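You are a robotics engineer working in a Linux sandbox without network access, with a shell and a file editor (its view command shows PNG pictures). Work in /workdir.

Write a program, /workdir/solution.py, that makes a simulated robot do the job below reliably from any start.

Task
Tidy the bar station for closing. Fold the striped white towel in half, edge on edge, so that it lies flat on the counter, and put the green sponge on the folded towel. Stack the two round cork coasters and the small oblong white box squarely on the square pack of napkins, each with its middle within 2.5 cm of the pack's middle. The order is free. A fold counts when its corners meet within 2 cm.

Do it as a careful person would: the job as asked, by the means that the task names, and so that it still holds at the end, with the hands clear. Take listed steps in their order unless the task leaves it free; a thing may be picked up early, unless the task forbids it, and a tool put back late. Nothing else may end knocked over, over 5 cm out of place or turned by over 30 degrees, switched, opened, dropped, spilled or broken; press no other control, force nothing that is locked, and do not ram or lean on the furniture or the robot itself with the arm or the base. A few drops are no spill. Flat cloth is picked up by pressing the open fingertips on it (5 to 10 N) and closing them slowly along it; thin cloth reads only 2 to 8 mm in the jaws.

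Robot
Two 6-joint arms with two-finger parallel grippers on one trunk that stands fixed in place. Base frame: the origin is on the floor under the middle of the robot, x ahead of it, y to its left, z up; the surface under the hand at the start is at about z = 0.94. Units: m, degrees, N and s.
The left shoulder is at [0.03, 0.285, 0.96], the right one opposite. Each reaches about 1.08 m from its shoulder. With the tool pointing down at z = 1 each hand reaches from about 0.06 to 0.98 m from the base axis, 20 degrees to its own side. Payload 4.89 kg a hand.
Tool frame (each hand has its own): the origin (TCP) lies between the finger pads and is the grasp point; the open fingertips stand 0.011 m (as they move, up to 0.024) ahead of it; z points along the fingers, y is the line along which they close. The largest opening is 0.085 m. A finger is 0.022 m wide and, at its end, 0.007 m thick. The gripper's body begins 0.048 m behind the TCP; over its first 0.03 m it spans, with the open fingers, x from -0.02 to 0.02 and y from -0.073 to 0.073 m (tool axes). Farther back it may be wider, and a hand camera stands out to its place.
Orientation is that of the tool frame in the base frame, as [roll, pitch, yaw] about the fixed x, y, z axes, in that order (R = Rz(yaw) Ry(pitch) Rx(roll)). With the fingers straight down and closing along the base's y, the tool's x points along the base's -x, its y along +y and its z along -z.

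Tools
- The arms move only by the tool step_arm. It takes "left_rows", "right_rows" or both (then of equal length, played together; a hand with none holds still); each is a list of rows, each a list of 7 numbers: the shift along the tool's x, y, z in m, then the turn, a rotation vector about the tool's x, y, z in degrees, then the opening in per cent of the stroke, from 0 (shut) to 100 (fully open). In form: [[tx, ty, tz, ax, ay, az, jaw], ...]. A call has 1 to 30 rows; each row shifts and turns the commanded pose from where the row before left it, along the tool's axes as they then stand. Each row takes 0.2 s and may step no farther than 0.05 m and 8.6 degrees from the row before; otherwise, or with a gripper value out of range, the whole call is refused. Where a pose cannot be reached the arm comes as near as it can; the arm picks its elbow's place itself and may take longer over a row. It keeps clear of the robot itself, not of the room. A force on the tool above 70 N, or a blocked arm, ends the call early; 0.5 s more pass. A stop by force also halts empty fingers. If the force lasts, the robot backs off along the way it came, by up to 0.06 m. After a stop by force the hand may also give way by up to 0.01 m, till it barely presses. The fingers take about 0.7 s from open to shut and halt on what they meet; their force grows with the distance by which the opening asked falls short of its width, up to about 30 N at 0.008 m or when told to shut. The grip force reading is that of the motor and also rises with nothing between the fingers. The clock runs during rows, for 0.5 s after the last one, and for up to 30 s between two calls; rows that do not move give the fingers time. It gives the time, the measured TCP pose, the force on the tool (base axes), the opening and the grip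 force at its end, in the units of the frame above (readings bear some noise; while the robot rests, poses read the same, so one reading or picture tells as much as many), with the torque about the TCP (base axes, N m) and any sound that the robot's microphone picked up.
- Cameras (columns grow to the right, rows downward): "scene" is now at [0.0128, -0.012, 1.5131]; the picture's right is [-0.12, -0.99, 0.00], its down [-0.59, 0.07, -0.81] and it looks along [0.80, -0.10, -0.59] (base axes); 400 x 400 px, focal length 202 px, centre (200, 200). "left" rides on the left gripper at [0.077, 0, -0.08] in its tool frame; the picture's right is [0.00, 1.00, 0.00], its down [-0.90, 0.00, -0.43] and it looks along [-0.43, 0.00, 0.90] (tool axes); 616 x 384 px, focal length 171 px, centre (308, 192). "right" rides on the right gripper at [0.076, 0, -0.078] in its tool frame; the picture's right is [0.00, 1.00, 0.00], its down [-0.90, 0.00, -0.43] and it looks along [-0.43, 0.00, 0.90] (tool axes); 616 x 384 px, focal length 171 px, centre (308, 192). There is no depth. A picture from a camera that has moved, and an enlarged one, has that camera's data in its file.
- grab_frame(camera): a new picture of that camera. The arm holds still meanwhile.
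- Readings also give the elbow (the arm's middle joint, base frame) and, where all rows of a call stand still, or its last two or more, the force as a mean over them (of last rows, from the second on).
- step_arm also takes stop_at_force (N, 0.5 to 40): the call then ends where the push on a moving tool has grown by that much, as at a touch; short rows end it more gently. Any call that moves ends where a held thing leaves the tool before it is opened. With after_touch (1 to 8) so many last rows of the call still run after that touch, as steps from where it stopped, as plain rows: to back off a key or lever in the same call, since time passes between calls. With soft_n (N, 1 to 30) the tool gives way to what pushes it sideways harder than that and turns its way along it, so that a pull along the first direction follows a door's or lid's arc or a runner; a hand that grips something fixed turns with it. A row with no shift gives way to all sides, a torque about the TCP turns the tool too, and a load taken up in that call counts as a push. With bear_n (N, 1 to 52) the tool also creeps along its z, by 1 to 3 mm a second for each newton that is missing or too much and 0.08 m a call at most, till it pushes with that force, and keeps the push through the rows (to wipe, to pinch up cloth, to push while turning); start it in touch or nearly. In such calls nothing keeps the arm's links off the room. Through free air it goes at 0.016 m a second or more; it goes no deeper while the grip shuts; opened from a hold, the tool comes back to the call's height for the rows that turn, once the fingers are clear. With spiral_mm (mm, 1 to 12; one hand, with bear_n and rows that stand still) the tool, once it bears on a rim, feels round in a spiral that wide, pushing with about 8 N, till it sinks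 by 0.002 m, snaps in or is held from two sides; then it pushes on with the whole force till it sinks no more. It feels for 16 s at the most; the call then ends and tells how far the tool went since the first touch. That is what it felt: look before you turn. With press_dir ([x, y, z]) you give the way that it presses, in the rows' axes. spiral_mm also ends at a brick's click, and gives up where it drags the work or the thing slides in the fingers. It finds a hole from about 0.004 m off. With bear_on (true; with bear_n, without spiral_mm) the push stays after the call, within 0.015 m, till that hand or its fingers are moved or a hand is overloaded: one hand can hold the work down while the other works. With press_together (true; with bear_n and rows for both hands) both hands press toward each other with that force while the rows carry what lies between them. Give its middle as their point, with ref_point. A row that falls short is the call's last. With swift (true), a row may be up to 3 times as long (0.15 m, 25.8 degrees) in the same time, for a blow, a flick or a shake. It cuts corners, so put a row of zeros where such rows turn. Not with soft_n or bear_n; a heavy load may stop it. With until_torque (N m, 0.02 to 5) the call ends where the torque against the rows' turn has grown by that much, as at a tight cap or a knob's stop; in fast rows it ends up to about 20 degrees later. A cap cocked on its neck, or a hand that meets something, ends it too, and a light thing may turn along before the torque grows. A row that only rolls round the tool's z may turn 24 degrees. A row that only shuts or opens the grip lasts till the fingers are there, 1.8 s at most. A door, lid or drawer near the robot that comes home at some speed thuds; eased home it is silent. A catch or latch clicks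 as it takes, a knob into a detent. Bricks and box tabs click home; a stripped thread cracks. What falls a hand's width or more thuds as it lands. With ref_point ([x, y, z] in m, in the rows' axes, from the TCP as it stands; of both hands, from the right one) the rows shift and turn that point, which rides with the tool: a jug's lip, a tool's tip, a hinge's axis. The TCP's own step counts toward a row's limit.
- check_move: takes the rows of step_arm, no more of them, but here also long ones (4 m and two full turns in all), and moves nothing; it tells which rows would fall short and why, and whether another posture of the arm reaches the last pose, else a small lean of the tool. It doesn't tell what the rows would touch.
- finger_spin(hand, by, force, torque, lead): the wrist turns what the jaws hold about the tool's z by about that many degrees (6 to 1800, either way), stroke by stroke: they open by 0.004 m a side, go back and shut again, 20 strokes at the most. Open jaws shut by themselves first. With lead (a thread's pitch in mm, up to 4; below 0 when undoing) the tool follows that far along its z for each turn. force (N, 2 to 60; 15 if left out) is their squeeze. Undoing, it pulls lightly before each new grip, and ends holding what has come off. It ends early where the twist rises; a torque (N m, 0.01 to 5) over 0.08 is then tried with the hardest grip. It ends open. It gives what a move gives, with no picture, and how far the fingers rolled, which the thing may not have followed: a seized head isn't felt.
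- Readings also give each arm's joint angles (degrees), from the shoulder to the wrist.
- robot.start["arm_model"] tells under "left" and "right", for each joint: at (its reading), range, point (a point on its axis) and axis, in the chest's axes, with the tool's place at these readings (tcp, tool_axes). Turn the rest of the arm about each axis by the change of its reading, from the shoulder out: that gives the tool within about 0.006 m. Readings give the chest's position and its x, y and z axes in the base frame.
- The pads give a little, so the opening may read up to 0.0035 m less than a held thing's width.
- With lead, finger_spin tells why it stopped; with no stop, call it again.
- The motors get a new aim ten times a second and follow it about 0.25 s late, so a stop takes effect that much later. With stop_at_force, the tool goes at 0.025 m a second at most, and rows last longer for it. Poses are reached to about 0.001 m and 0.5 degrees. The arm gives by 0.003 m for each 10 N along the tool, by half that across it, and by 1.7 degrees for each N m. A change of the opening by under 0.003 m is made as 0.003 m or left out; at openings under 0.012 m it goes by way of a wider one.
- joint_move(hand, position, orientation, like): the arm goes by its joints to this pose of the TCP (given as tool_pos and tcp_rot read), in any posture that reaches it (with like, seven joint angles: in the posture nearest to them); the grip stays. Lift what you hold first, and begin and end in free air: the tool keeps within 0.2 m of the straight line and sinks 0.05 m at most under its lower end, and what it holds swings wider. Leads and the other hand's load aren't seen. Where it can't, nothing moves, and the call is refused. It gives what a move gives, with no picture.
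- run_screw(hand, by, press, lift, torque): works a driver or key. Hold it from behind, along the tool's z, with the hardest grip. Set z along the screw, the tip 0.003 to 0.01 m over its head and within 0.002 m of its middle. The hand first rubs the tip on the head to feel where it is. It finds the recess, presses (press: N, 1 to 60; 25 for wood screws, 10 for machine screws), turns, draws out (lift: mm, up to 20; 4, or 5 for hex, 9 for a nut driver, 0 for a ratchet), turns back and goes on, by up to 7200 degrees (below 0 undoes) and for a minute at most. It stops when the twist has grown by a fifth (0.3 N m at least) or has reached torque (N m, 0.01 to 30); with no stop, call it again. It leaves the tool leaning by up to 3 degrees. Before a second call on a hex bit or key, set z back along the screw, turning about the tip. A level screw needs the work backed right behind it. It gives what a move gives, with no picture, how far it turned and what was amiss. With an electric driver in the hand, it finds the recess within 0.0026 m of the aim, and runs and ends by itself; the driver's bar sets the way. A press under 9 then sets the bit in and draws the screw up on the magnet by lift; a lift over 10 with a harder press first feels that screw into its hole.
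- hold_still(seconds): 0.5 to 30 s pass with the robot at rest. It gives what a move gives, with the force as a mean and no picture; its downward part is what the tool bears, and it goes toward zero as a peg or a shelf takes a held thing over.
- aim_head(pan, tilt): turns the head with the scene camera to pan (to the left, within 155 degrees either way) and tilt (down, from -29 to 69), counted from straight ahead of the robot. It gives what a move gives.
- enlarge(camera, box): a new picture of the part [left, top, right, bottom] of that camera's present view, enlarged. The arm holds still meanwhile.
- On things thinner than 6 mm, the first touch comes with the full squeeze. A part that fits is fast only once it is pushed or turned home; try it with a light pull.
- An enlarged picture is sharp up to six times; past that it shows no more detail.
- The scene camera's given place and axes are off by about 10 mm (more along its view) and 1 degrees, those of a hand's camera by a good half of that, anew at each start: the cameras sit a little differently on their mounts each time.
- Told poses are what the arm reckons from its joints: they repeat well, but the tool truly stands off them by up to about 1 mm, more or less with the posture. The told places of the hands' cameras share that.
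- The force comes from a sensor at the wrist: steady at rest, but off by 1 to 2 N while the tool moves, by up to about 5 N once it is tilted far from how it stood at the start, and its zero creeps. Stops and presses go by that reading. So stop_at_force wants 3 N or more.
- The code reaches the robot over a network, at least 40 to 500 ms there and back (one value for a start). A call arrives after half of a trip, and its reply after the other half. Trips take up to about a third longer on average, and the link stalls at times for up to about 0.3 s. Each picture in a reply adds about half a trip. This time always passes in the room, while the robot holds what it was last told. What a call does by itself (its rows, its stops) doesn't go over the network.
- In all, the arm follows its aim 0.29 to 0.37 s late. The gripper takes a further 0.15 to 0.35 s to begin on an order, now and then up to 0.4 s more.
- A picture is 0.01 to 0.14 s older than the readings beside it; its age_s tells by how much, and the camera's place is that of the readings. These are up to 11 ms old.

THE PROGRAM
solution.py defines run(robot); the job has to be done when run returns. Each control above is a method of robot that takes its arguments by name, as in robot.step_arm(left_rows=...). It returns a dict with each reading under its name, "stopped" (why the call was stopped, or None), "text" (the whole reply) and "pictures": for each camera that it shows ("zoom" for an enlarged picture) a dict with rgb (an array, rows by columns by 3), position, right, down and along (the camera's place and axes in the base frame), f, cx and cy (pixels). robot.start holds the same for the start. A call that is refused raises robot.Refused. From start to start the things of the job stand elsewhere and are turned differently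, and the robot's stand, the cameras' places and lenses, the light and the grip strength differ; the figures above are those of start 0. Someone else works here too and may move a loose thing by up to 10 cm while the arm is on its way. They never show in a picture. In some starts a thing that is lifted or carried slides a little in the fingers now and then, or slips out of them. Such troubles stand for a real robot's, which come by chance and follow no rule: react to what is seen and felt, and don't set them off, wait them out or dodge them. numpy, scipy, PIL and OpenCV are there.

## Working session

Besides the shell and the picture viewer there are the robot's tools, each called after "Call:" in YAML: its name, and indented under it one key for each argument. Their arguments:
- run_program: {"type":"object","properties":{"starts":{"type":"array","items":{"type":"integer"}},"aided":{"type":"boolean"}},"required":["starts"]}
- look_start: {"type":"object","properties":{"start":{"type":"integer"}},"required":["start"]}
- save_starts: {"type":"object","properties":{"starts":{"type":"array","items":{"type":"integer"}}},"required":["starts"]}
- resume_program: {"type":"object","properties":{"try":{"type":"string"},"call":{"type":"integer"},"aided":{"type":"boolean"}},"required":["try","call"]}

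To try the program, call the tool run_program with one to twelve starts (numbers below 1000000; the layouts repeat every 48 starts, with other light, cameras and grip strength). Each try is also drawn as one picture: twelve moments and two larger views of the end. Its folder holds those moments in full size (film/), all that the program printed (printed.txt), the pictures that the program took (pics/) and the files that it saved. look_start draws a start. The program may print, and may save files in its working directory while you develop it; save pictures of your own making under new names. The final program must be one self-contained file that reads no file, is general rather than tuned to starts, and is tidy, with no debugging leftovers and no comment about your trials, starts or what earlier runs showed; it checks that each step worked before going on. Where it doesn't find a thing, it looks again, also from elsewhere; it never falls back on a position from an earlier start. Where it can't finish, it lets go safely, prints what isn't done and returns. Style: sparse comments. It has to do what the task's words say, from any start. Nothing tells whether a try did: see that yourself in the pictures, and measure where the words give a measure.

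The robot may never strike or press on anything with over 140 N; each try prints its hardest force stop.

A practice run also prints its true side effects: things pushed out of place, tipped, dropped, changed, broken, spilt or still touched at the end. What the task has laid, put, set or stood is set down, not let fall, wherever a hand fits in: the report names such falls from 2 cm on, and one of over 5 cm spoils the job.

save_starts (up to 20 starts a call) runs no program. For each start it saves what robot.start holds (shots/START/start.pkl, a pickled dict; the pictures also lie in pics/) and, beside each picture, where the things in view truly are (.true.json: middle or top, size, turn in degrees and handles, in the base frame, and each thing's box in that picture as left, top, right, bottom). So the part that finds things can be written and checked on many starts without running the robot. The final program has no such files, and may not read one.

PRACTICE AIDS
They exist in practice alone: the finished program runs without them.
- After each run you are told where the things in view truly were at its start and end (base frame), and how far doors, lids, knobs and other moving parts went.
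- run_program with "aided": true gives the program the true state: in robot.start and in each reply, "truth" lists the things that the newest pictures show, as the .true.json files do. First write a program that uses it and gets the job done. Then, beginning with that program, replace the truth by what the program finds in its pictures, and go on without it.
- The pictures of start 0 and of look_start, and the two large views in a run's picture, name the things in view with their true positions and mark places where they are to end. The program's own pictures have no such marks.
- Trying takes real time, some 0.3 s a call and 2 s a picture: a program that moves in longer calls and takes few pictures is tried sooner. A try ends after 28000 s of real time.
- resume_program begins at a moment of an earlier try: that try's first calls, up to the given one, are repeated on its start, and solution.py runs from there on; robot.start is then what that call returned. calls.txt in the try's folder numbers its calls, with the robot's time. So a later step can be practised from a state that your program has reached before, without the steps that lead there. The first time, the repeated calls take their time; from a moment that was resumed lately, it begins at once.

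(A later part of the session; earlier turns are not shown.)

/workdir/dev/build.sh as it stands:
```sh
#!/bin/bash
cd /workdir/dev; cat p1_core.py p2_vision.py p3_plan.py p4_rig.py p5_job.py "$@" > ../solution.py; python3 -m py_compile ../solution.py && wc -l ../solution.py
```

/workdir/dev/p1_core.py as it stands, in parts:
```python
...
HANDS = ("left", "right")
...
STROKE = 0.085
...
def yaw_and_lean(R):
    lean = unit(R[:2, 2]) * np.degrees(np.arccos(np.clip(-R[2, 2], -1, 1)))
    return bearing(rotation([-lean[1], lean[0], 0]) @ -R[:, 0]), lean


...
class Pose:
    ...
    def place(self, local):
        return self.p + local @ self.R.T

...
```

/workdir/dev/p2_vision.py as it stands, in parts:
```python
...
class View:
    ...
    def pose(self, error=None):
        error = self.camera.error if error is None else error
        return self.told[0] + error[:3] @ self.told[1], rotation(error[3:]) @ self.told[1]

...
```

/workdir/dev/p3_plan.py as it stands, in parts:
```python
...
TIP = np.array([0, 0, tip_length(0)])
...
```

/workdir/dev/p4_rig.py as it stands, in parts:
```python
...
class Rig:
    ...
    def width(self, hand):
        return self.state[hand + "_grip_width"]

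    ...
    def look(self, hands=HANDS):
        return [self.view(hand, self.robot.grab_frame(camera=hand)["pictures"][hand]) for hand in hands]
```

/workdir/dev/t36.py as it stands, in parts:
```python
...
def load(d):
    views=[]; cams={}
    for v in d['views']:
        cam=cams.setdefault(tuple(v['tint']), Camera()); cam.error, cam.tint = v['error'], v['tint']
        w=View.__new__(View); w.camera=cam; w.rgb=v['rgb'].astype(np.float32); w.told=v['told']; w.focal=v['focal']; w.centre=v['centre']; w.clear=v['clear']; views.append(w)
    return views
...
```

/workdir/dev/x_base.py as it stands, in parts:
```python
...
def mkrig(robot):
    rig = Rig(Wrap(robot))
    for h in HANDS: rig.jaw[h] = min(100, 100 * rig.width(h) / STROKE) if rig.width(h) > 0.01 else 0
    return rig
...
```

```bash
cd /workdir/dev; cat > t41.py <<'EOF'
import json
far=[]
for i in range(48):
    for c in ['scene','left','right']:
        T=[t for t in json.load(open(f'/workdir/shots/{i}/pics/000_{c}.true.json'))['things'] if t['name']=='bar towel']
        if T:
            if T[0]['centre'][0]>0.8: far.append(i)
            break
print(far)
EOF
python3 t41.py; for s in 337 340 343; do echo $s; cat ../runs/117_start$s/calls.txt | awk '{printf "%s:%s:%s ", $1,$2,substr($4,1,1)}' | cut -c400-; echo; done; cat dbg.py
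```

```text
[0, 10, 24, 25, 34, 39, 44]
337
9.5:g 43:101.7:s 44:105.2:s 45:108.9:s 46:115.2:s 47:117.4:s 48:119.7:s 49:122.7:s 50:123.0:g 51:127.8:s 52:128.1:g 53:128.6:g 54:132.6:s 55:132.9:g 56:133.4:g 57:135.6:s 58:139.2:s 59:140.4:s 60:141.7:s 61:144.7:s 62:148.0:s 63:148.3:g 64:148.8:g 65:152.7:s 66:153.0:g 67:153.5:g 68:156.5:s 69:156.9:g 70:157.3:g 71:160.1:s 72:163.5:s 73:165.1:s 74:166.5:s 75:168.5:s 76:170.4:s 77:173.2:s 78:175.1:s 79:177.5:s 80:179.6:s 81:181.8:s 82:182.1:g 83:182.6:g 84:184.8:s 85:186.7:s 86:189.6:s 87:190.1:g 88:190.5:g 89:192.8:s 90:193.2:g 91:193.7:g 92:198.3:s 93:198.7:g 94:199.2:g 95:201.3:s 96:204.6:s 97:206.3:s 98:208.0:s 99:209.9:s 100:211.9:s 101:214.4:s 102:216.8:s 103:219.1:s 104:221.2:s 105:221.5:g 106:222.0:g 107:224.3:s 108:226.3:s 109:229.3:s 110:229.6:g 111:230.1:g 112:232.5:s 113:232.8:g 114:233.3:g 115:238.6:s 116:238.9:g 117:241.0:s 118:244.5:s 119:247.2:s 120:252.2:s 121:252.5:g 122:254.5:s 123:256.7:s 124:259.6:s 125:260.0:g 126:264.0:s 127:264.3:g 128:264.8:g 129:269.0:s 130:269.3:g 131:269.8:g 132:272.9:s 133:273.3:g 134:273.8:g 135:277.2:s 136:277.6:g 137:278.2:g 138:282.1:s 139:282.5:g 140:283.0:g 141:288.9:s 

340
101.0:g 43:103.0:s 44:106.5:s 45:110.3:s 46:116.4:s 47:118.5:s 48:120.8:s 49:123.7:s 50:124.0:g 51:128.9:s 52:129.2:g 53:129.6:g 54:133.3:s 55:133.5:g 56:133.8:g 57:135.9:s 58:139.2:s 59:140.4:s 60:142.0:s 61:144.0:s 62:145.8:s 63:148.7:s 64:150.8:s 65:152.7:s 66:154.8:s 67:156.9:s 68:157.1:g 69:157.5:g 70:159.7:s 71:161.6:s 72:164.5:s 73:164.7:g 74:165.1:g 75:167.3:s 76:167.6:g 77:168.0:g 78:173.5:s 79:173.8:g 80:174.3:g 81:176.4:s 82:180.5:s 83:182.0:s 84:183.3:s 85:185.2:s 86:187.1:s 87:189.9:s 88:191.9:s 89:194.1:s 90:196.2:s 91:198.4:s 92:200.5:s 93:200.7:g 94:201.1:g 95:203.2:s 96:205.1:s 97:208.2:s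 98:208.4:g 99:208.8:g 100:211.0:s 101:211.3:g 102:211.7:g 103:216.6:s 104:216.9:g 105:219.7:s 106:222.9:s 107:225.8:s 108:230.5:s 109:230.8:g 110:231.1:g 111:236.0:s 112:236.2:g 113:242.5:s 114:242.9:g 115:245.6:s 116:249.1:s 117:252.1:s 118:255.8:s 119:256.1:g 120:258.1:s 121:260.2:s 122:263.1:s 123:263.4:g 124:268.1:s 125:268.3:g 126:268.7:g 127:272.7:s 128:273.0:g 129:273.4:g 130:276.4:s 131:276.7:g 132:277.1:g 133:280.5:s 134:280.7:g 135:281.1:g 136:284.9:s 137:285.3:g 138:285.6:g 139:291.0:s 

343
0:g 42:118.7:s 43:121.2:s 44:121.6:g 45:123.9:s 46:127.6:s 47:130.7:s 48:137.8:s 49:139.3:s 50:141.9:s 51:144.4:s 52:147.5:s 53:148.0:g 54:155.3:s 55:156.8:s 56:157.2:g 57:157.9:g 58:161.2:s 59:161.6:g 60:162.2:g 61:165.3:s 62:168.8:s 63:170.7:s 64:172.4:s 65:174.5:s 66:176.6:s 67:179.4:s 68:181.5:s 69:183.8:s 70:184.3:g 71:184.9:g 72:187.2:s 73:189.3:s 74:192.5:s 75:192.9:g 76:193.5:g 77:195.8:s 78:196.2:g 79:196.8:g 80:200.7:s 81:201.1:g 82:201.8:g 83:204.1:s 84:207.7:s 85:209.3:s 86:210.7:s 87:213.8:s 88:217.3:s 89:217.7:g 90:218.3:g 91:222.2:s 92:222.6:g 93:223.2:g 94:227.0:s 95:227.4:g 96:228.1:g 97:230.4:s 98:233.9:s 99:235.4:s 100:237.0:s 101:239.1:s 102:241.2:s 103:244.3:s 104:246.5:s 105:248.8:s 106:251.1:s 107:253.4:s 108:253.9:g 109:254.4:g 110:256.8:s 111:258.9:s 112:262.0:s 113:262.5:g 114:263.1:g 115:266.3:s 116:266.7:g 117:267.4:g 118:272.0:s 119:272.4:g 120:275.4:s 121:279.1:s 122:282.1:s 123:287.8:s 124:288.2:g 125:290.4:s 126:293.0:s 127:296.2:s 128:296.6:g 129:299.9:s 130:300.3:g 131:300.9:g 132:305.2:s 133:305.6:g 134:306.2:g 135:309.5:s 136:309.9:g 137:310.5:g 138:314.2:s 139:314.6:g 140:315.2:g 141:319.3:s 142:319.7:g 143:320.3:g 144:326.6:s 



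# ======== debug harness
import pickle, time
np.set_printoptions(precision=4, suppress=True, linewidth=200)
_LOG = open("log.txt", "w"); _PICS = []; _REV = []; _TRUTH = {}; _SEEN = {}
_TN = {'coaster': 'coaster', 'napkin pack': 'pack', 'cocktail pick box': 'box', 'sponge': 'sponge', 'bar towel': 'towel'}
def L(*a):
    print(*a, file=_LOG, flush=True)
def _fmt(v):
    return np.array2string(np.asarray(v, float), precision=3, separator=',', suppress_small=True).replace(' ', '')
class _Bot:
    def __init__(s, r): s.r = r; s.start = r.start; s.Refused = r.Refused; s.n = 0; s.st = r.start
    def __getattr__(s, name):
        def call(**k):
            t = time.time(); o = getattr(s.r, name)(**k); s.n += 1
            if 'left_tool_pos' in o: s.st = o
            if name == 'grab_frame':
                for x in o.get('truth') or []:
                    if x['name'] in _TN:
                        c = np.array(x['centre']); seen = _SEEN.setdefault(x['name'], [])
                        if seen and min(norm(c - q) for q in seen[-4:]) > 0.008: L(f"  ** #{s.n} {x['name']} now at {x['centre']} tilt {x.get('tilt')}")
                        if not seen or min(norm(c - q) for q in seen[-4:]) > 0.008: seen.append(c)
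                    if x['name'] in _TN: _TRUTH.setdefault((s.n, _TN[x['name']]), []).append(x)
                _PICS.append(dict(n=s.n, hand=k['camera'], pic={a: b for a, b in o['pictures'][k['camera']].items() if a != 'rgb'}, state={a: b for a, b in s.st.items() if a not in ('pictures', 'text', 'arm_model', 'truth')}))
            elif name == 'step_arm':
                hs = [h for h in HANDS if h + '_rows' in k]
                L(f"  #{s.n} t={o['time']:.0f} {time.time()-t:.0f}s n={len(k[hs[0]+'_rows'])}", *[f"{a}={b}" for a, b in k.items() if 'rows' not in a],
                  *[f"{h[0]}{_fmt(o[h+'_tool_pos'])} F{_fmt(o[h+'_force'])} w{o[h+'_grip_width']*1000:.1f} g{o[h+'_grasp_force']:.0f}" for h in hs], ('STOP ' + o['stopped'][:90]) if o['stopped'] else '')
            return o
        return call
def _last(kind):
    ks = [k for k in _TRUTH if k[1] == kind]
    return _TRUTH[max(ks)] if ks else []
def _wrap(cls, name, after=None):
    f = getattr(cls, name)
    def g(self, *a, **k):
        L(name, *[x for x in a if isinstance(x, str)])
        try: r = f(self, *a, **k)
        except Trouble as t:
            L('  TROUBLE in', name, t); raise
        if after: after(self, r, *a)
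        return r
    setattr(cls, name, g)
def _spot(self, r, name, *a):
    t = self.things[name]; T = _last(t.kind)
    e = min(T, key=lambda x: norm(np.array(x['centre'][:2]) - t.xy)) if T else None
    L(f"  -> {r} {_fmt(t.xy)} yaw {t.yaw:.0f} foot {t.foot:.3f}", f"true {e['centre']} tilt {e.get('tilt')} err {norm(np.array(e['centre'][:2]) - t.xy)*1000:.1f}" if e else '')
def _towel(self, r, *a):
    T = _last('towel')
    L('  -> corners', _fmt(self.corners).replace('\n', ''), _fmt(self.things['towel'].size[:2]), *([T[0]['own_corners'], T[0]['top_z']] if T else []))
for _n in ('survey', 'fold', 'drag', 'pinch', 'lay', 'bring', 'push', 'take', 'ferry', 'set_down', 'release', 'find', 'let_go', 'lay_sponge', 'pile', 'smooth', 'review'):
    if hasattr(Job, _n): _wrap(Job, _n)
_wrap(Job, 'carry', lambda self, r, name, *a: _PICS[-1].update(after={k: dict(t.__dict__) for k, t in self.things.items()}, name=name, stack=list(self.stack)))
_wrap(Job, 'holding', lambda self, r: L('  ->', r, f"{self.rig.clamp_force() - self.load.rest:.1f}", [np.round(np.hstack(yaw_and_lean(p.R))) for p in self.load.hold.values()][0]))
_wrap(Job, 'stack_has_moved', lambda self, r, *a: (L('  ->', r), _PICS[-1].update(load=self.held().__dict__, top=self.things[self.stack[-1]].__dict__))); _wrap(Job, 'spot', _spot); _wrap(Job, 'see_towel', _towel)
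_review = Job.review
def _rv(self): _REV.append(1); _review(self)
Job.review = _rv
_refine = refine
def refine(views, thing, reach, *a):
    r = _refine(views, thing, reach, *a)
    if len(views) < 5 or _REV: L(f"     refine {thing.kind} {_fmt(r[0].xy)} r{reach} {r[1]:.2f} n{len(r[2])}")
    return r
_run = run
def run(robot):
    try: _run(_Bot(robot))
    except Exception as e:
        import traceback; L(traceback.format_exc()); print('CRASH', repr(e))
    finally: pickle.dump(_PICS, open('pics.pkl', 'wb'))
_ws = wall_support
def wall_support(*a):
    r = _ws(*a); L(f'     walls {r:.2f}'); return r
```

```bash
cd /workdir/dev; cat > x27.py <<'EOF'

def run(robot):
    o = robot.start
    print(o['text'][:400])
    rig = mkrig(robot)
    for h in HANDS: rig.jaw[h] = 100 * rig.width(h) / STROKE
    for h in HANDS: print(h, rig.pose(h).place(TIP), 'lowest', rig.pose(h).lowest, yaw_and_lean(rig.pose(h).R), o[h + '_force'])
    rig.look()
    print([(t['name'], t['centre']) for t in rig.state['truth'] if t['name'] in ('coaster', 'cocktail pick box')])
EOF
./build.sh x_base.py x27.py
```

```text
1587 ../solution.py
```

Call:
resume_program:
  try: "117_start337"
  call: 60
  aided: true

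```text
start 337: the program ran to its end; ended at 143 s after 2 calls; force stops 0; side effects: coaster is still touched; picture: runs/118_start337/film.png
truly, at the start (base frame, m): bar towel middle [0.594, 0.231, 0.941], its own corners [[0.74, 0.073, 0.941], [0.742, 0.375, 0.941], [0.458, 0.383, 0.941], [0.456, 0.082, 0.943]], 100% lying open; coaster middle [0.489, -0.07, 0.943], turned 16.0 degrees; napkin pack middle [0.867, -0.147, 0.96], turned 131.0 degrees; coaster middle [0.568, -0.216, 0.943], turned -56.0 degrees; cocktail pick box middle [0.833, 0.128, 0.955], turned 90.0 degrees; sponge middle [0.952, 0.298, 0.956]; rinser plate middle [0.745, -0.288, 0.963], slid to -0.0 (shut 0.0, open 0.006); ice block middle [0.69, -0.508, 1.01], turned 85.0 degrees
truly, at the end (base frame, m): bar towel middle [0.555, 0.232, 0.942], its own corners [[0.62, 0.073, 0.943], [0.63, 0.375, 0.943], [0.628, 0.378, 0.941], [0.613, 0.077, 0.941]], 51% lying open; coaster middle [0.489, -0.07, 0.943], turned 16.0 degrees; napkin pack middle [0.867, -0.147, 0.96], turned 131.0 degrees; coaster middle [0.52, -0.267, 0.943], turned -56.0 degrees; cocktail pick box middle [0.833, 0.128, 0.955], turned 90.0 degrees; sponge middle [0.558, 0.23, 0.958]; rinser plate middle [0.745, -0.288, 0.963], slid to -0.0 (shut 0.0, open 0.006); ice block middle [0.69, -0.508, 1.01], turned 85.0 degrees; cutting board middle [0.629, -0.584, 0.96], turned 92.0 degrees; shaker tin middle [0.825, -0.525, 1.05], turned 90.0 degrees; small shaker tin middle [0.825, -0.525, 1.183], turned 90.0 degrees
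truly, parts that move: rinser plate slides from 0 (shut) to 6 (open) mm: -0 at the start, -0 to -0 on the way, -0 at the end
time: 141.7
left_tool_pos: [0.572, -0.1444, 0.9638]
left_tcp_rot: [148.8, 2.1, 78.9]
left_force: [-0.8, 1.0, -0.2]
left_wrist_torque: [-0.13, -0.12, -0.06]
left_grip_width: 0.0
left_grasp_force: 16.8
left_joint angles: [42.1, 31.4, 0.0, 89.2, 148.9, 103.9, -61.9]
left_elbow: [0.22, 0.2668, 1.323]
right_tool_pos: [0.5469, -0.2842, 0.969]
right_tcp_rot: [-148.8, 2.1, -98.7]
right_force: [-0.4, 0.9, 
left [ 0.584 -0.147  0.944] lowest 0.9405500056329895 (-100.51360893654568, array([30.259, -7.861])) [-0.8, 1.0, -0.2]
right [ 0.559 -0.285  0.949] lowest 0.9457500056329895 (80.71360893654568, array([31.133, -2.854])) [-0.4, 0.9, -0.2]
[('coaster', [0.489, -0.07, 0.943]), ('coaster', [0.52, -0.267, 0.943]), ('cocktail pick box', [0.833, 0.128, 0.955])]
```

Call:
resume_program:
  try: "117_start343"
  call: 86
  aided: true

```text
start 343: the program ran to its end; ended at 212 s after 2 calls; force stops 0; side effects: coaster is still touched; picture: runs/119_start343/film.png
truly, at the start (base frame, m): bar towel middle [0.544, 0.181, 0.941], its own corners [[0.69, 0.023, 0.941], [0.692, 0.325, 0.941], [0.408, 0.333, 0.941], [0.406, 0.032, 0.943]], 100% lying open; coaster middle [0.451, -0.095, 0.943], turned -73.0 degrees; napkin pack middle [0.605, -0.051, 0.96], turned 14.0 degrees; coaster middle [0.493, -0.275, 0.943], turned 129.0 degrees; cocktail pick box middle [0.921, -0.164, 0.955], turned 90.0 degrees; sponge middle [1.0, 0.097, 0.956]; rinser plate middle [0.695, -0.338, 0.963], slid to -0.0 (shut 0.0, open 0.006); ice block middle [0.64, -0.558, 1.01], turned 85.0 degrees; small shaker tin middle [0.775, -0.575, 1.183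], turned 90.0 degrees
truly, at the end (base frame, m): bar towel middle [0.503, 0.182, 0.942], its own corners [[0.571, 0.025, 0.943], [0.579, 0.326, 0.943], [0.571, 0.331, 0.941], [0.564, 0.029, 0.941]], 51% lying open; coaster middle [0.606, -0.049, 0.983], turned -74.0 degrees; napkin pack middle [0.605, -0.051, 0.96], turned 14.0 degrees; coaster middle [0.476, -0.371, 0.943], turned 132.0 degrees; cocktail pick box middle [0.921, -0.164, 0.955], turned 90.0 degrees; sponge middle [0.505, 0.185, 0.958]; rinser plate middle [0.695, -0.338, 0.963], slid to -0.0 (shut 0.0, open 0.006); cutting board middle [0.579, -0.634, 0.96], turned 92.0 degrees; shaker tin middle [0.775, -0.575, 1.05], turned 90.0 degrees; small shaker tin middle [0.775, -0.575, 1.183], turned 90.0 degrees
truly, parts that move: rinser plate slides from 0 (shut) to 6 (open) mm: -0 at the start, -0 to -0 on the way, -0 at the end
time: 210.7
left_tool_pos: [0.5161, -0.2082, 0.9638]
left_tcp_rot: [-179.8, 2.5, 70.1]
left_force: [0.2, 0.2, 0.6]
left_wrist_torque: [-0.04, 0.01, 0.0]
left_grip_width: 0.0
left_grasp_force: 26.8
left_joint angles: [43.3, 40.4, 0.0, 61.3, 102.5, 87.6, -66.6]
left_elbow: [0.2561, 0.226, 1.284]
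right_tool_pos: [0.468, -0.3416, 0.9703]
right_tcp_rot: [-180.0, 2.6, -109.8]
right_force: [0.4, -0.6, 1.
left [ 0.516 -0.209  0.94 ] lowest 0.939625451493133 (-109.90436401995352, array([-1.039, -2.283])) [0.2, 0.2, 0.6]
right [ 0.468 -0.341  0.947] lowest 0.9461254046265383 (70.2, array([0.881, 2.446])) [0.4, -0.6, 1.0]
[('coaster', [0.606, -0.049, 0.983]), ('coaster', [0.476, -0.371, 0.943]), ('cocktail pick box', [0.921, -0.164, 0.955])]
```

Call:
resume_program:
  try: "117_start340"
  call: 106
  aided: true

```text
start 340: the program ran to its end; ended at 224 s after 2 calls; force stops 0; side effects: pick box is still touched; picture: runs/120_start340/film.png
truly, at the start (base frame, m): bar towel middle [0.544, 0.181, 0.941], its own corners [[0.69, 0.023, 0.941], [0.692, 0.325, 0.941], [0.408, 0.333, 0.941], [0.406, 0.032, 0.943]], 100% lying open; mixing counter top [0.76, -0.65, 0.94], turned 90.0 degrees; coaster middle [0.576, -0.159, 0.943], turned 167.0 degrees; napkin pack middle [0.906, -0.043, 0.96], turned 166.0 degrees; coaster middle [0.527, -0.321, 0.943], turned -154.0 degrees; cocktail pick box middle [0.782, 0.014, 0.955], turned 90.0 degrees; sponge middle [0.89, 0.263, 0.956]; rinser plate middle [0.695, -0.338, 0.963], slid to -0.0 (shut 0.0, open 0.006); ice block middle [0.64, -0.558, 1.01], turned 85.0 degrees
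truly, at the end (base frame, m): bar towel middle [0.502, 0.178, 0.942], its own corners [[0.567, 0.021, 0.943], [0.577, 0.322, 0.943], [0.576, 0.324, 0.941], [0.56, 0.023, 0.941]], 52% lying open; coaster middle [0.905, -0.045, 0.983], turned 176.0 degrees; napkin pack middle [0.906, -0.043, 0.96], turned 166.0 degrees; coaster middle [0.904, -0.046, 0.989], turned -146.0 degrees; cocktail pick box middle [0.798, 0.094, 0.955], turned 82.0 degrees; sponge middle [0.504, 0.176, 0.958]; rinser plate middle [0.695, -0.338, 0.963], slid to -0.0 (shut 0.0, open 0.006)
truly, parts that move: rinser plate slides from 0 (shut) to 6 (open) mm: -0 at the start, -0 to -0 on the way, -0 at the end
time: 222.9
left_tool_pos: [0.3587, 0.3991, 1.1993]
left_tcp_rot: [-179.6, -0.2, -180.0]
left_force: [0.9, 0.2, -0.4]
left_wrist_torque: [-0.01, 0.13, -0.01]
left_grip_width: 0.0847
left_grasp_force: 0.0
left_joint angles: [-22.8, -29.2, 0.0, 102.8, 73.2, 89.8, -22.8]
left_elbow: [-0.1279, 0.3329, 1.3312]
right_tool_pos: [0.7745, 0.015, 0.9764]
right_tcp_rot: [179.7, 22.0, 179.7]
right_force: [0.8
left [0.359 0.399 1.176] lowest 1.187829733287094 (0.0006981352451983101, array([-0.2, -0.4])) [0.9, 0.2, -0.4]
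right [0.783 0.015 0.954] lowest 0.9618491183691363 (-0.24168577906597857, array([22.001,  0.192])) [0.8, -0.2, 1.3]
[('coaster', [0.905, -0.045, 0.983]), ('coaster', [0.904, -0.046, 0.989]), ('cocktail pick box', [0.798, 0.094, 0.955])]
```

```bash
cd /workdir/dev; ./build.sh; cmp ../solution.py old/final_h.py && echo same as final_h; ls ../runs | tail -4; python3 -c "
used=set(range(59))|{64,65,67,71,72,73,81,82,87,92,93,96,106,119,130}|set(range(192,331))|{332,336,394,442}|set(range(337,349))
print([n for n in range(349,480) if n%48 in (0,10,24,25,34,39,44) and n not in used])"
```

```text
1520 ../solution.py
same as final_h
117_start442
118_start337
119_start343
120_start340
[360, 361, 370, 375, 380, 384, 408, 409, 418, 423, 428, 432, 456, 457, 466, 471, 476]
```

Call:
run_program:
  starts: [360,361,370,375,380,384,408,409,418,423,428,490]

```text
start 360: the program ran to its end; ended at 372 s after 179 calls; force stops 0; side effects: none; picture: runs/121_start360/film.png
truly, at the start (base frame, m): bar towel middle [0.956, -0.131, 0.941], its own corners [[0.81, 0.027, 0.941], [0.808, -0.275, 0.941], [1.092, -0.283, 0.941], [1.094, 0.018, 0.943]], 100% lying open; mixing counter top [0.74, 0.7, 0.94], turned -90.0 degrees; coaster middle [1.018, 0.148, 0.943], turned -144.0 degrees; napkin pack middle [0.73, 0.235, 0.96], turned -23.0 degrees; coaster middle [1.014, 0.371, 0.943], turned 100.0 degrees; cocktail pick box middle [0.435, 0.051, 0.955], turned -90.0 degrees; sponge middle [0.689, -0.13, 0.956]; rinser plate middle [0.805, 0.388, 0.963], slid to -0.0 (shut 0.0, open 0.006); small shaker tin middle [0.725, 0.625, 1.183], turned -90.0 degrees; shaker tin middle [0.725, 0.625, 1.05], turned -90.0 degrees; ice block middle [0.86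, 0.608, 1.01], turned -95.0 degrees
truly, at the end (base frame, m): bar towel middle [0.79, -0.067, 0.942], its own corners [[0.863, 0.086, 0.941], [0.854, -0.216, 0.941], [0.858, -0.218, 0.943], [0.861, 0.084, 0.945]], 53% lying open; coaster middle [0.728, 0.232, 0.983], turned -104.0 degrees; napkin pack middle [0.73, 0.235, 0.96], turned -23.0 degrees; coaster middle [0.728, 0.233, 0.989], turned 135.0 degrees; cocktail pick box middle [0.73, 0.234, 1.007], turned -113.0 degrees; sponge middle [0.794, -0.071, 0.958]; small shaker tin middle [0.725, 0.625, 1.183], turned -90.0 degrees
truly, parts that move: rinser plate slides from 0 (shut) to 6 (open) mm: -0 at the start, -0 to -0 on the way, -0 at the end

start 361: the program ran to its end; ended at 421 s after 196 calls; force stops 0; side effects: none; picture: runs/121_start361/film.png
truly, at the start (base frame, m): bar towel middle [0.956, -0.131, 0.941], its own corners [[0.81, 0.027, 0.941], [0.808, -0.275, 0.941], [1.092, -0.283, 0.941], [1.094, 0.018, 0.943]], 100% lying open; mixing counter top [0.74, 0.7, 0.94], turned -90.0 degrees; coaster middle [1.063, 0.113, 0.943], turned 19.0 degrees; napkin pack middle [0.822, 0.092, 0.96], turned 65.0 degrees; coaster middle [0.969, 0.262, 0.943], turned 137.0 degrees; cocktail pick box middle [0.421, 0.054, 0.955], turned -90.0 degrees; sponge middle [0.693, 0.049, 0.956]; rinser plate middle [0.805, 0.388, 0.963], slid to -0.0 (shut 0.0, open 0.006)
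truly, at the end (base frame, m): bar towel middle [0.757, -0.128, 0.942], its own corners [[0.832, 0.025, 0.941], [0.819, -0.277, 0.941], [0.823, -0.279, 0.943], [0.829, 0.022, 0.945]], 52% lying open; coaster middle [0.821, 0.089, 0.989], turned 19.0 degrees; napkin pack middle [0.822, 0.092, 0.96], turned 64.0 degrees; coaster middle [0.82, 0.089, 0.983], turned 122.0 degrees; cocktail pick box middle [0.82, 0.09, 1.007], turned -110.0 degrees; sponge middle [0.762, -0.131, 0.958]; small shaker tin middle [0.725, 0.625, 1.183], turned -90.0 degrees
truly, parts that move: rinser plate slides from 0 (shut) to 6 (open) mm: -0 at the start, -0 to -0 on the way, -0 at the end
Trouble: a move fell short: stopped in row 25 (left hand): the held thing left the tool; the commanded pose is now the measured one

start 370: the program ran to its end; ended at 286 s after 157 calls; force stops 0; side effects: none; picture: runs/121_start370/film.png
truly, at the start (base frame, m): bar towel middle [0.956, -0.131, 0.941], its own corners [[0.81, 0.027, 0.941], [0.808, -0.275, 0.941], [1.092, -0.283, 0.941], [1.094, 0.018, 0.943]], 100% lying open; mixing counter top [0.74, 0.7, 0.94], turned -90.0 degrees; coaster middle [1.029, 0.089, 0.943], turned 173.0 degrees; napkin pack middle [0.593, 0.239, 0.96], turned -150.0 degrees; coaster middle [0.95, 0.271, 0.943], turned -71.0 degrees; cocktail pick box middle [0.423, 0.095, 0.955], turned -90.0 degrees; sponge middle [0.58, -0.221, 0.956]; rinser plate middle [0.805, 0.388, 0.963], slid to -0.0 (shut 0.0, open 0.006); small shaker tin middle [0.725, 0.625, 1.183], turned -90.0 degrees; shaker tin middle [0.725, 0.625, 1.05], turned -90.0 degrees
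truly, at the end (base frame, m): bar towel middle [0.761, -0.128, 0.942], its own corners [[0.832, 0.026, 0.941], [0.826, -0.276, 0.941], [0.829, -0.279, 0.943], [0.83, 0.023, 0.945]], 53% lying open; coaster middle [0.592, 0.24, 0.989], turned -180.0 degrees; napkin pack middle [0.593, 0.239, 0.96], turned -150.0 degrees; coaster middle [0.592, 0.239, 0.983], turned -80.0 degrees; cocktail pick box middle [0.593, 0.241, 1.007], turned -60.0 degrees; sponge middle [0.767, -0.129, 0.958]; small shaker tin middle [0.725, 0.625, 1.183], turned -90.0 degrees
truly, parts that move: rinser plate slides from 0 (shut) to 6 (open) mm: -0 at the start, -0 to -0 on the way, -0 at the end

start 375: the program ran to its end; ended at 321 s after 158 calls; force stops 0; side effects: none; picture: runs/121_start375/film.png
truly, at the start (base frame, m): bar towel middle [0.956, -0.131, 0.941], its own corners [[0.81, 0.026, 0.941], [0.808, -0.275, 0.941], [1.092, -0.283, 0.941], [1.094, 0.018, 0.943]], 100% lying open; mixing counter top [0.74, 0.7, 0.94], turned -90.0 degrees; coaster middle [0.901, 0.165, 0.943], turned 3.0 degrees; napkin pack middle [0.718, 0.151, 0.96], turned -111.0 degrees; coaster middle [1.06, 0.327, 0.943], turned 112.0 degrees; cocktail pick box middle [0.424, 0.021, 0.955], turned -90.0 degrees; sponge middle [0.56, 0.006, 0.956]
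truly, at the end (base frame, m): bar towel middle [0.783, -0.096, 0.942], its own corners [[0.861, 0.055, 0.941], [0.846, -0.246, 0.941], [0.847, -0.246, 0.943], [0.853, 0.056, 0.945]], 51% lying open; coaster middle [0.715, 0.15, 0.983], turned 3.0 degrees; napkin pack middle [0.718, 0.151, 0.96], turned -111.0 degrees; coaster middle [0.715, 0.15, 0.989], turned 113.0 degrees; cocktail pick box middle [0.718, 0.15, 1.007], turned -111.0 degrees; sponge middle [0.787, -0.098, 0.958]; small shaker tin middle [0.725, 0.625, 1.183], turned -90.0 degrees
truly, parts that move: rinser plate slides from 0 (shut) to 6 (open) mm: -0 at the start, -0 to -0 on the way, -0 at the end

start 380: the program ran to its end; ended at 362 s after 177 calls; force stops 0; side effects: none; picture: runs/121_start380/film.png
truly, at the start (base frame, m): bar towel middle [0.956, -0.131, 0.941], its own corners [[0.81, 0.026, 0.941], [0.808, -0.275, 0.941], [1.092, -0.283, 0.941], [1.094, 0.018, 0.943]], 100% lying open; mixing counter top [0.74, 0.7, 0.94], turned -90.0 degrees; coaster middle [0.975, 0.198, 0.943], turned 74.0 degrees; napkin pack middle [0.597, 0.015, 0.96], turned 163.0 degrees; coaster middle [1.018, 0.36, 0.943], turned 104.0 degrees; cocktail pick box middle [0.446, 0.021, 0.955], turned -90.0 degrees; sponge middle [0.648, -0.21, 0.956]; rinser plate middle [0.805, 0.388, 0.963], slid to -0.0 (shut 0.0, open 0.006); small shaker tin middle [0.725, 0.625, 1.183], turned -90.0 degrees
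truly, at the end (base frame, m): bar towel middle [0.79, -0.066, 0.942], its own corners [[0.862, 0.088, 0.941], [0.855, -0.214, 0.941], [0.859, -0.216, 0.943], [0.858, 0.085, 0.945]], 53% lying open; coaster middle [0.595, 0.014, 0.983], turned 75.0 degrees; napkin pack middle [0.597, 0.015, 0.96], turned 163.0 degrees; coaster middle [0.595, 0.015, 0.989], turned 94.0 degrees; cocktail pick box middle [0.597, 0.015, 1.007], turned -107.0 degrees; sponge middle [0.793, -0.068, 0.958]; small shaker tin middle [0.725, 0.625, 1.183], turned -90.0 degrees
truly, parts that move: rinser plate slides from 0 (shut) to 6 (open) mm: -0 at the start, -0 to -0 on the way, -0 at the end
Trouble: the fingers met something on their way down

start 384: the program ran to its end; ended at 359 s after 172 calls; force stops 0; side effects: none; picture: runs/121_start384/film.png
truly, at the start (base frame, m): bar towel middle [0.956, -0.131, 0.941], its own corners [[0.81, 0.026, 0.941], [0.808, -0.275, 0.941], [1.092, -0.283, 0.941], [1.094, 0.018, 0.943]], 100% lying open; mixing counter top [0.74, 0.7, 0.94], turned -90.0 degrees; coaster middle [1.065, 0.153, 0.943], turned 76.0 degrees; napkin pack middle [0.558, 0.174, 0.96], turned -180.0 degrees; coaster middle [1.055, 0.328, 0.943], turned -45.0 degrees; cocktail pick box middle [0.57, 0.008, 0.955], turned -90.0 degrees; sponge middle [0.449, -0.214, 0.956]
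truly, at the end (base frame, m): bar towel middle [0.79, -0.079, 0.942], its own corners [[0.863, 0.075, 0.941], [0.855, -0.226, 0.941], [0.858, -0.229, 0.943], [0.86, 0.073, 0.945]], 53% lying open; coaster middle [0.556, 0.171, 0.983], turned 86.0 degrees; napkin pack middle [0.558, 0.174, 0.96], turned -180.0 degrees; coaster middle [0.555, 0.17, 0.989], turned -51.0 degrees; cocktail pick box middle [0.558, 0.173, 1.007], turned -90.0 degrees; sponge middle [0.795, -0.081, 0.958]; small shaker tin middle [0.725, 0.625, 1.183], turned -90.0 degrees
truly, parts that move: rinser plate slides from 0 (shut) to 6 (open) mm: -0 at the start, -0 to -0 on the way, -0 at the end

start 408: the program ran to its end; ended at 401 s after 186 calls; force stops 0; side effects: none; picture: runs/121_start408/film.png
truly, at the start (base frame, m): bar towel middle [0.956, -0.131, 0.941], its own corners [[0.81, 0.026, 0.941], [0.808, -0.275, 0.941], [1.092, -0.283, 0.941], [1.094, 0.018, 0.943]], 100% lying open; mixing counter top [0.74, 0.7, 0.94], turned -90.0 degrees; coaster middle [1.018, 0.148, 0.943], turned -144.0 degrees; napkin pack middle [0.73, 0.235, 0.96], turned -23.0 degrees; coaster middle [1.014, 0.371, 0.943], turned 100.0 degrees; cocktail pick box middle [0.435, 0.051, 0.955], turned -90.0 degrees; sponge middle [0.689, -0.13, 0.956]; small shaker tin middle [0.725, 0.625, 1.183], turned -90.0 degrees; rinser plate middle [0.805, 0.388, 0.963], slid to -0.0 (shut 0.0, open 0.006)
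truly, at the end (base frame, m): bar towel middle [0.79, -0.067, 0.942], its own corners [[0.864, 0.087, 0.941], [0.854, -0.215, 0.941], [0.858, -0.217, 0.943], [0.86, 0.085, 0.945]], 53% lying open; coaster middle [0.729, 0.235, 0.983], turned -104.0 degrees; napkin pack middle [0.73, 0.235, 0.96], turned -23.0 degrees; coaster middle [0.729, 0.233, 0.989], turned 147.0 degrees; cocktail pick box middle [0.731, 0.235, 1.007], turned -113.0 degrees; sponge middle [0.793, -0.068, 0.958]; small shaker tin middle [0.725, 0.625, 1.183], turned -90.0 degrees
truly, parts that move: rinser plate slides from 0 (shut) to 6 (open) mm: -0 at the start, -0 to -0 on the way, -0 at the end

start 409: the program ran to its end; ended at 430 s after 189 calls; force stops 0; side effects: none; picture: runs/121_start409/film.png
truly, at the start (base frame, m): bar towel middle [0.956, -0.131, 0.941], its own corners [[0.81, 0.026, 0.941], [0.808, -0.275, 0.941], [1.092, -0.283, 0.941], [1.094, 0.018, 0.943]], 100% lying open; mixing counter top [0.74, 0.7, 0.94], turned -90.0 degrees; coaster middle [1.063, 0.113, 0.943], turned 19.0 degrees; napkin pack middle [0.822, 0.092, 0.96], turned 64.0 degrees; coaster middle [0.969, 0.262, 0.943], turned 136.0 degrees; cocktail pick box middle [0.421, 0.054, 0.955], turned -90.0 degrees; sponge middle [0.693, 0.049, 0.956]; rinser plate middle [0.805, 0.388, 0.963], slid to -0.0 (shut 0.0, open 0.006); small shaker tin middle [0.725, 0.625, 1.183], turned -90.0 degrees; shaker tin middle [0.725, 0.625, 1.05], turned -90.0 degrees; ice block middle [0.86, 0.608, 1.01], turned -95.0 degrees
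truly, at the end (base frame, m): bar towel middle [0.76, -0.128, 0.942], its own corners [[0.831, 0.026, 0.941], [0.826, -0.275, 0.941], [0.83, -0.278, 0.943], [0.827, 0.024, 0.945]], 53% lying open; mixing counter top [0.74, 0.7, 0.94], turned -90.0 degrees; coaster middle [0.82, 0.091, 0.989], turned 18.0 degrees; napkin pack middle [0.823, 0.09, 0.96], turned 64.0 degrees; coaster middle [0.817, 0.089, 0.983], turned 132.0 degrees; cocktail pick box middle [0.822, 0.092, 1.007], turned -115.0 degrees; sponge middle [0.763, -0.131, 0.958]; small shaker tin middle [0.725, 0.625, 1.183], turned -90.0 degrees
truly, parts that move: rinser plate slides from 0 (shut) to 6 (open) mm: -0 at the start, -0 to -0 on the way, -0 at the end

start 418: the program ran to its end; ended at 334 s after 169 calls; force stops 0; side effects: none; picture: runs/121_start418/film.png
truly, at the start (base frame, m): bar towel middle [0.956, -0.131, 0.941], its own corners [[0.81, 0.027, 0.941], [0.808, -0.275, 0.941], [1.092, -0.283, 0.941], [1.094, 0.018, 0.943]], 100% lying open; mixing counter top [0.74, 0.7, 0.94], turned -90.0 degrees; coaster middle [1.029, 0.089, 0.943], turned 173.0 degrees; napkin pack middle [0.593, 0.239, 0.96], turned -150.0 degrees; coaster middle [0.95, 0.271, 0.943], turned -71.0 degrees; cocktail pick box middle [0.423, 0.095, 0.955], turned -90.0 degrees; sponge middle [0.58, -0.221, 0.956]; rinser plate middle [0.805, 0.388, 0.963], slid to -0.0 (shut 0.0, open 0.006); small shaker tin middle [0.725, 0.625, 1.183], turned -90.0 degrees
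truly, at the end (base frame, m): bar towel middle [0.769, -0.104, 0.942], its own corners [[0.841, 0.051, 0.941], [0.833, -0.251, 0.941], [0.837, -0.255, 0.943], [0.839, 0.047, 0.945]], 53% lying open; coaster middle [0.593, 0.238, 0.989], turned -177.0 degrees; napkin pack middle [0.593, 0.238, 0.96], turned -150.0 degrees; coaster middle [0.592, 0.238, 0.983], turned -74.0 degrees; cocktail pick box middle [0.594, 0.241, 1.007], turned -61.0 degrees; sponge middle [0.774, -0.104, 0.958]; small shaker tin middle [0.725, 0.625, 1.183], turned -90.0 degrees
truly, parts that move: rinser plate slides from 0 (shut) to 6 (open) mm: -0 at the start, -0 to -0 on the way, -0 at the end

start 423: the program ran to its end; ended at 306 s after 165 calls; force stops 0; side effects: none; picture: runs/121_start423/film.png
truly, at the start (base frame, m): bar towel middle [0.956, -0.131, 0.941], its own corners [[0.81, 0.026, 0.941], [0.808, -0.275, 0.941], [1.092, -0.283, 0.941], [1.094, 0.018, 0.943]], 100% lying open; mixing counter top [0.74, 0.7, 0.94], turned -90.0 degrees; coaster middle [0.901, 0.165, 0.943], turned 3.0 degrees; napkin pack middle [0.718, 0.151, 0.96], turned -111.0 degrees; coaster middle [1.06, 0.327, 0.943], turned 112.0 degrees; cocktail pick box middle [0.424, 0.021, 0.955], turned -90.0 degrees; sponge middle [0.56, 0.006, 0.956]
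truly, at the end (base frame, m): bar towel middle [0.781, -0.098, 0.942], its own corners [[0.852, 0.057, 0.941], [0.847, -0.245, 0.941], [0.849, -0.248, 0.943], [0.85, 0.054, 0.945]], 53% lying open; coaster middle [0.716, 0.15, 0.983], turned 3.0 degrees; napkin pack middle [0.718, 0.15, 0.96], turned -111.0 degrees; coaster middle [0.716, 0.152, 0.989], turned 112.0 degrees; cocktail pick box middle [0.717, 0.153, 1.007], turned -111.0 degrees; sponge middle [0.786, -0.101, 0.958]; small shaker tin middle [0.725, 0.625, 1.183], turned -90.0 degrees
truly, parts that move: rinser plate slides from 0 (shut) to 6 (open) mm: -0 at the start, -0 to -0 on the way, -0 at the end

start 428: the program ran to its end; ended at 337 s after 163 calls; force stops 0; side effects: none; picture: runs/121_start428/film.png
truly, at the start (base frame, m): bar towel middle [0.956, -0.131, 0.941], its own corners [[0.81, 0.026, 0.941], [0.808, -0.275, 0.941], [1.092, -0.283, 0.941], [1.094, 0.018, 0.943]], 100% lying open; mixing counter top [0.74, 0.7, 0.94], turned -90.0 degrees; coaster middle [0.975, 0.198, 0.943], turned 74.0 degrees; napkin pack middle [0.597, 0.015, 0.96], turned 163.0 degrees; coaster middle [1.018, 0.36, 0.943], turned 104.0 degrees; cocktail pick box middle [0.446, 0.021, 0.955], turned -90.0 degrees; sponge middle [0.648, -0.21, 0.956]
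truly, at the end (base frame, m): bar towel middle [0.791, -0.071, 0.942], its own corners [[0.864, 0.083, 0.941], [0.856, -0.219, 0.941], [0.859, -0.221, 0.943], [0.862, 0.08, 0.945]], 53% lying open; mixing counter top [0.74, 0.7, 0.94], turned -90.0 degrees; coaster middle [0.594, 0.013, 0.983], turned 57.0 degrees; napkin pack middle [0.597, 0.015, 0.96], turned 163.0 degrees; coaster middle [0.595, 0.013, 0.989], turned 97.0 degrees; cocktail pick box middle [0.597, 0.015, 1.007], turned -107.0 degrees; sponge middle [0.796, -0.073, 0.958]; small shaker tin middle [0.725, 0.625, 1.183], turned -90.0 degrees
truly, parts that move: rinser plate slides from 0 (shut) to 6 (open) mm: -0 at the start, -0 to -0 on the way, -0 at the end

start 490: the program ran to its end; ended at 378 s after 204 calls; force stops 0; side effects: none; picture: runs/121_start490/film.png
truly, at the start (base frame, m): bar towel middle [0.956, -0.131, 0.941], its own corners [[0.81, 0.026, 0.941], [0.808, -0.275, 0.941], [1.092, -0.283, 0.941], [1.094, 0.018, 0.943]], 100% lying open; mixing counter top [0.74, 0.7, 0.94], turned -90.0 degrees; coaster middle [0.843, 0.165, 0.943], turned -18.0 degrees; napkin pack middle [0.688, -0.043, 0.96], turned 73.0 degrees; coaster middle [1.015, 0.386, 0.943], turned -85.0 degrees; cocktail pick box middle [0.422, 0.024, 0.955], turned -90.0 degrees; sponge middle [0.672, -0.265, 0.956]
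truly, at the end (base frame, m): bar towel middle [0.852, -0.002, 0.942], its own corners [[0.927, 0.15, 0.941], [0.913, -0.151, 0.941], [0.917, -0.154, 0.943], [0.924, 0.147, 0.945]], 52% lying open; mixing counter top [0.74, 0.7, 0.94], turned -90.0 degrees; coaster middle [0.688, -0.043, 0.983], turned -17.0 degrees; napkin pack middle [0.688, -0.043, 0.96], turned 74.0 degrees; coaster middle [0.687, -0.042, 0.989], turned -89.0 degrees; cocktail pick box middle [0.688, -0.042, 1.007], turned -107.0 degrees; sponge middle [0.857, -0.003, 0.958]; small shaker tin middle [0.725, 0.625, 1.183], turned -90.0 degrees
truly, parts that move: rinser plate slides from 0 (shut) to 6 (open) mm: -0 at the start, -0 to -0 on the way, -0 at the end
Trouble: the second coaster is not in the fingers
```

```bash
cd /workdir; cmp solution.py dev/old/final_h.py && cmp solution.py runs/121_start490/solution.py && echo "solution.py is the tested file"; python3 -m pyflakes solution.py 2>&1 | head; grep -nE "open\(|pickle|truth|imread|np\.load|print\(" solution.py; sed -n 1,24p solution.py; for d in runs/116_* runs/117_* runs/121_*; do [ -s $d/printed.txt ] && echo "$d: $(cat $d/printed.txt | cut -c1-110)"; done; for s in 116_start319 116_start321 121_start361 121_start490 121_start380; do echo; echo $s; awk '{printf "%s%s ", $1, substr($4,1,1)}' runs/$s/calls.txt | cut -c130-; done
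```

```text
solution.py is the tested file
python3.13: No module named pyflakes
1507:                print("Trouble:", trouble)
1520:        print("Not done:", words)
"""Close the bar station: fold the towel, put the sponge on it, stack coasters and box on the napkins."""
import heapq
import itertools
from contextlib import suppress
from dataclasses import dataclass, replace

import cv2
import numpy as np
from scipy import ndimage, optimize
from scipy.spatial.transform import Rotation

HANDS = ("left", "right")
SIDE = {"left": 1, "right": -1}
OTHER = {"left": "right", "right": "left"}
UP = np.array([0.0, 0.0, 1.0])
COUNTER = 0.94
STROKE = 0.085
SIZE = {"coaster": (0.1, 0.1, 0.006), "pack": (0.085, 0.085, 0.04), "box": (0.1, 0.06, 0.03), "sponge": (0.09, 0.06, 0.031)}


class Trouble(Exception):
    """A step did not go as planned."""


runs/116_start319: Trouble: the second coaster is not in the fingers
runs/116_start321: Trouble: a move fell short: stopped in row 9 (right hand): the held thing left the tool; the commanded pose is
runs/117_start337: Trouble: the fingers met something on their way down
runs/117_start340: Trouble: the fingers met something on their way down
runs/117_start343: Trouble: the fingers met something on their way down
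runs/121_start361: Trouble: a move fell short: stopped in row 25 (left hand): the held thing left the tool; the commanded pose is
runs/121_start380: Trouble: the fingers met something on their way down
runs/121_start490: Trouble: the second coaster is not in the fingers

116_start319
s 36g 37g 38s 39g 40g 41s 42g 43s 44s 45s 46s 47s 48s 49s 50g 51s 52g 53g 54s 55g 56g 57s 58s 59s 60s 61s 62s 63s 64s 65s 66g 67g 68s 69g 70g 71s 72g 73g 74s 75s 76s 77s 78s 79s 80s 81s 82s 83s 84s 85g 86g 87s 88s 89s 90g 91g 92s 93g 94g 95s 96g 97g 98s 99s 100s 101s 102s 103s 104s 105s 106s 107s 108s 109s 110g 111g 112s 113s 114s 115g 116g 117s 118g 119g 120s 121g 122s 123s 124s 125s 126g 127s 128s 129s 130g 131s 132g 133g 134s 135g 136g 137s 138g 139g 140s 141g 142g 143s 144g 145g 146s 

116_start321
s 36g 37g 38s 39g 40s 41s 42s 43s 44s 45s 46s 47s 48g 49s 50g 51g 52s 53g 54g 55s 56s 57s 58s 59s 60s 61s 62s 63g 64g 65s 66s 67s 68g 69g 70s 71g 72g 73s 74g 75g 76s 77s 78s 79s 80s 81s 82s 83s 84s 85s 86g 87g 88s 89s 90s 91g 92g 93s 94g 95g 96s 97g 98s 99s 100s 101s 102s 103s 104s 105g 106g 107s 108g 109g 110s 111g 112s 113s 114s 115s 116g 117s 118s 119s 120g 121s 122g 123g 124s 125g 126g 127s 128g 129g 130s 131g 132g 133s 134g 135g 136s 

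121_start361
s 36g 37g 38s 39g 40g 41s 42s 43s 44s 45s 46s 47g 48g 49s 50s 51s 52s 53s 54s 55s 56s 57s 58g 59g 60s 61g 62g 63s 64g 65s 66s 67s 68s 69s 70s 71s 72g 73s 74g 75g 76s 77g 78s 79s 80s 81s 82s 83g 84s 85g 86s 87s 88s 89s 90s 91g 92s 93g 94g 95s 96s 97s 98s 99s 100s 101s 102s 103s 104g 105g 106s 107s 108s 109g 110g 111s 112g 113g 114s 115g 116s 117g 118s 119s 120s 121s 122s 123g 124s 125g 126s 127s 128s 129s 130s 131g 132s 133g 134g 135s 136s 137s 138s 139s 140s 141s 142s 143s 144g 145g 146s 147s 148s 149g 150g 151s 152g 153g 154s 155g 156s 157s 158s 159s 160g 161s 162s 163s 164s 165g 166g 167s 168g 169g 170s 171g 172s 173s 174s 175s 176g 177s 178s 179s 180g 181s 182g 183g 184s 185g 186g 187s 188g 189g 190s 191g 192g 193s 194g 195g 196s 

121_start490
s 36s 37s 38s 39s 40s 41s 42s 43s 44g 45g 46s 47g 48g 49s 50s 51s 52s 53s 54s 55s 56g 57g 58s 59g 60g 61s 62s 63s 64s 65s 66s 67g 68g 69s 70s 71s 72s 73s 74s 75s 76s 77s 78g 79g 80s 81g 82g 83s 84g 85s 86s 87s 88s 89s 90s 91s 92g 93s 94g 95g 96s 97g 98g 99s 100s 101s 102s 103s 104s 105s 106s 107g 108g 109s 110s 111s 112g 113g 114s 115g 116g 117s 118s 119g 120s 121s 122s 123s 124s 125g 126s 127g 128s 129s 130s 131s 132s 133g 134s 135g 136s 137s 138s 139s 140s 141g 142s 143g 144s 145s 146s 147s 148s 149g 150s 151g 152g 153s 154s 155s 156s 157s 158s 159s 160s 161s 162s 163g 164g 165s 166s 167s 168g 169g 170s 171g 172g 173s 174g 175s 176g 177g 178s 179g 180s 181s 182s 183s 184g 185s 186s 187s 188g 189s 190g 191g 192s 193g 194g 195s 196g 197g 198s 199g 200g 201s 202g 203g 204s 

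121_start380
s 36s 37g 38g 39s 40s 41s 42s 43s 44s 45s 46s 47s 48g 49g 50s 51g 52g 53s 54g 55s 56s 57s 58s 59s 60s 61s 62g 63s 64g 65g 66s 67g 68s 69s 70s 71s 72s 73g 74s 75g 76g 77s 78s 79s 80s 81s 82s 83s 84s 85s 86s 87s 88s 89s 90g 91g 92s 93s 94s 95g 96g 97s 98g 99g 100s 101g 102s 103s 104s 105s 106g 107g 108s 109s 110g 111s 112s 113s 114s 115s 116g 117s 118s 119g 120s 121s 122s 123s 124s 125g 126s 127g 128g 129s 130s 131s 132s 133s 134s 135s 136s 137s 138s 139s 140s 141g 142g 143s 144s 145s 146g 147g 148s 149g 150g 151s 152g 153s 154s 155s 156s 157g 158s 159s 160s 161g 162s 163g 164g 165s 166g 167g 168s 169g 170g 171s 172g 173g 174s 175g 176g 177s 
```

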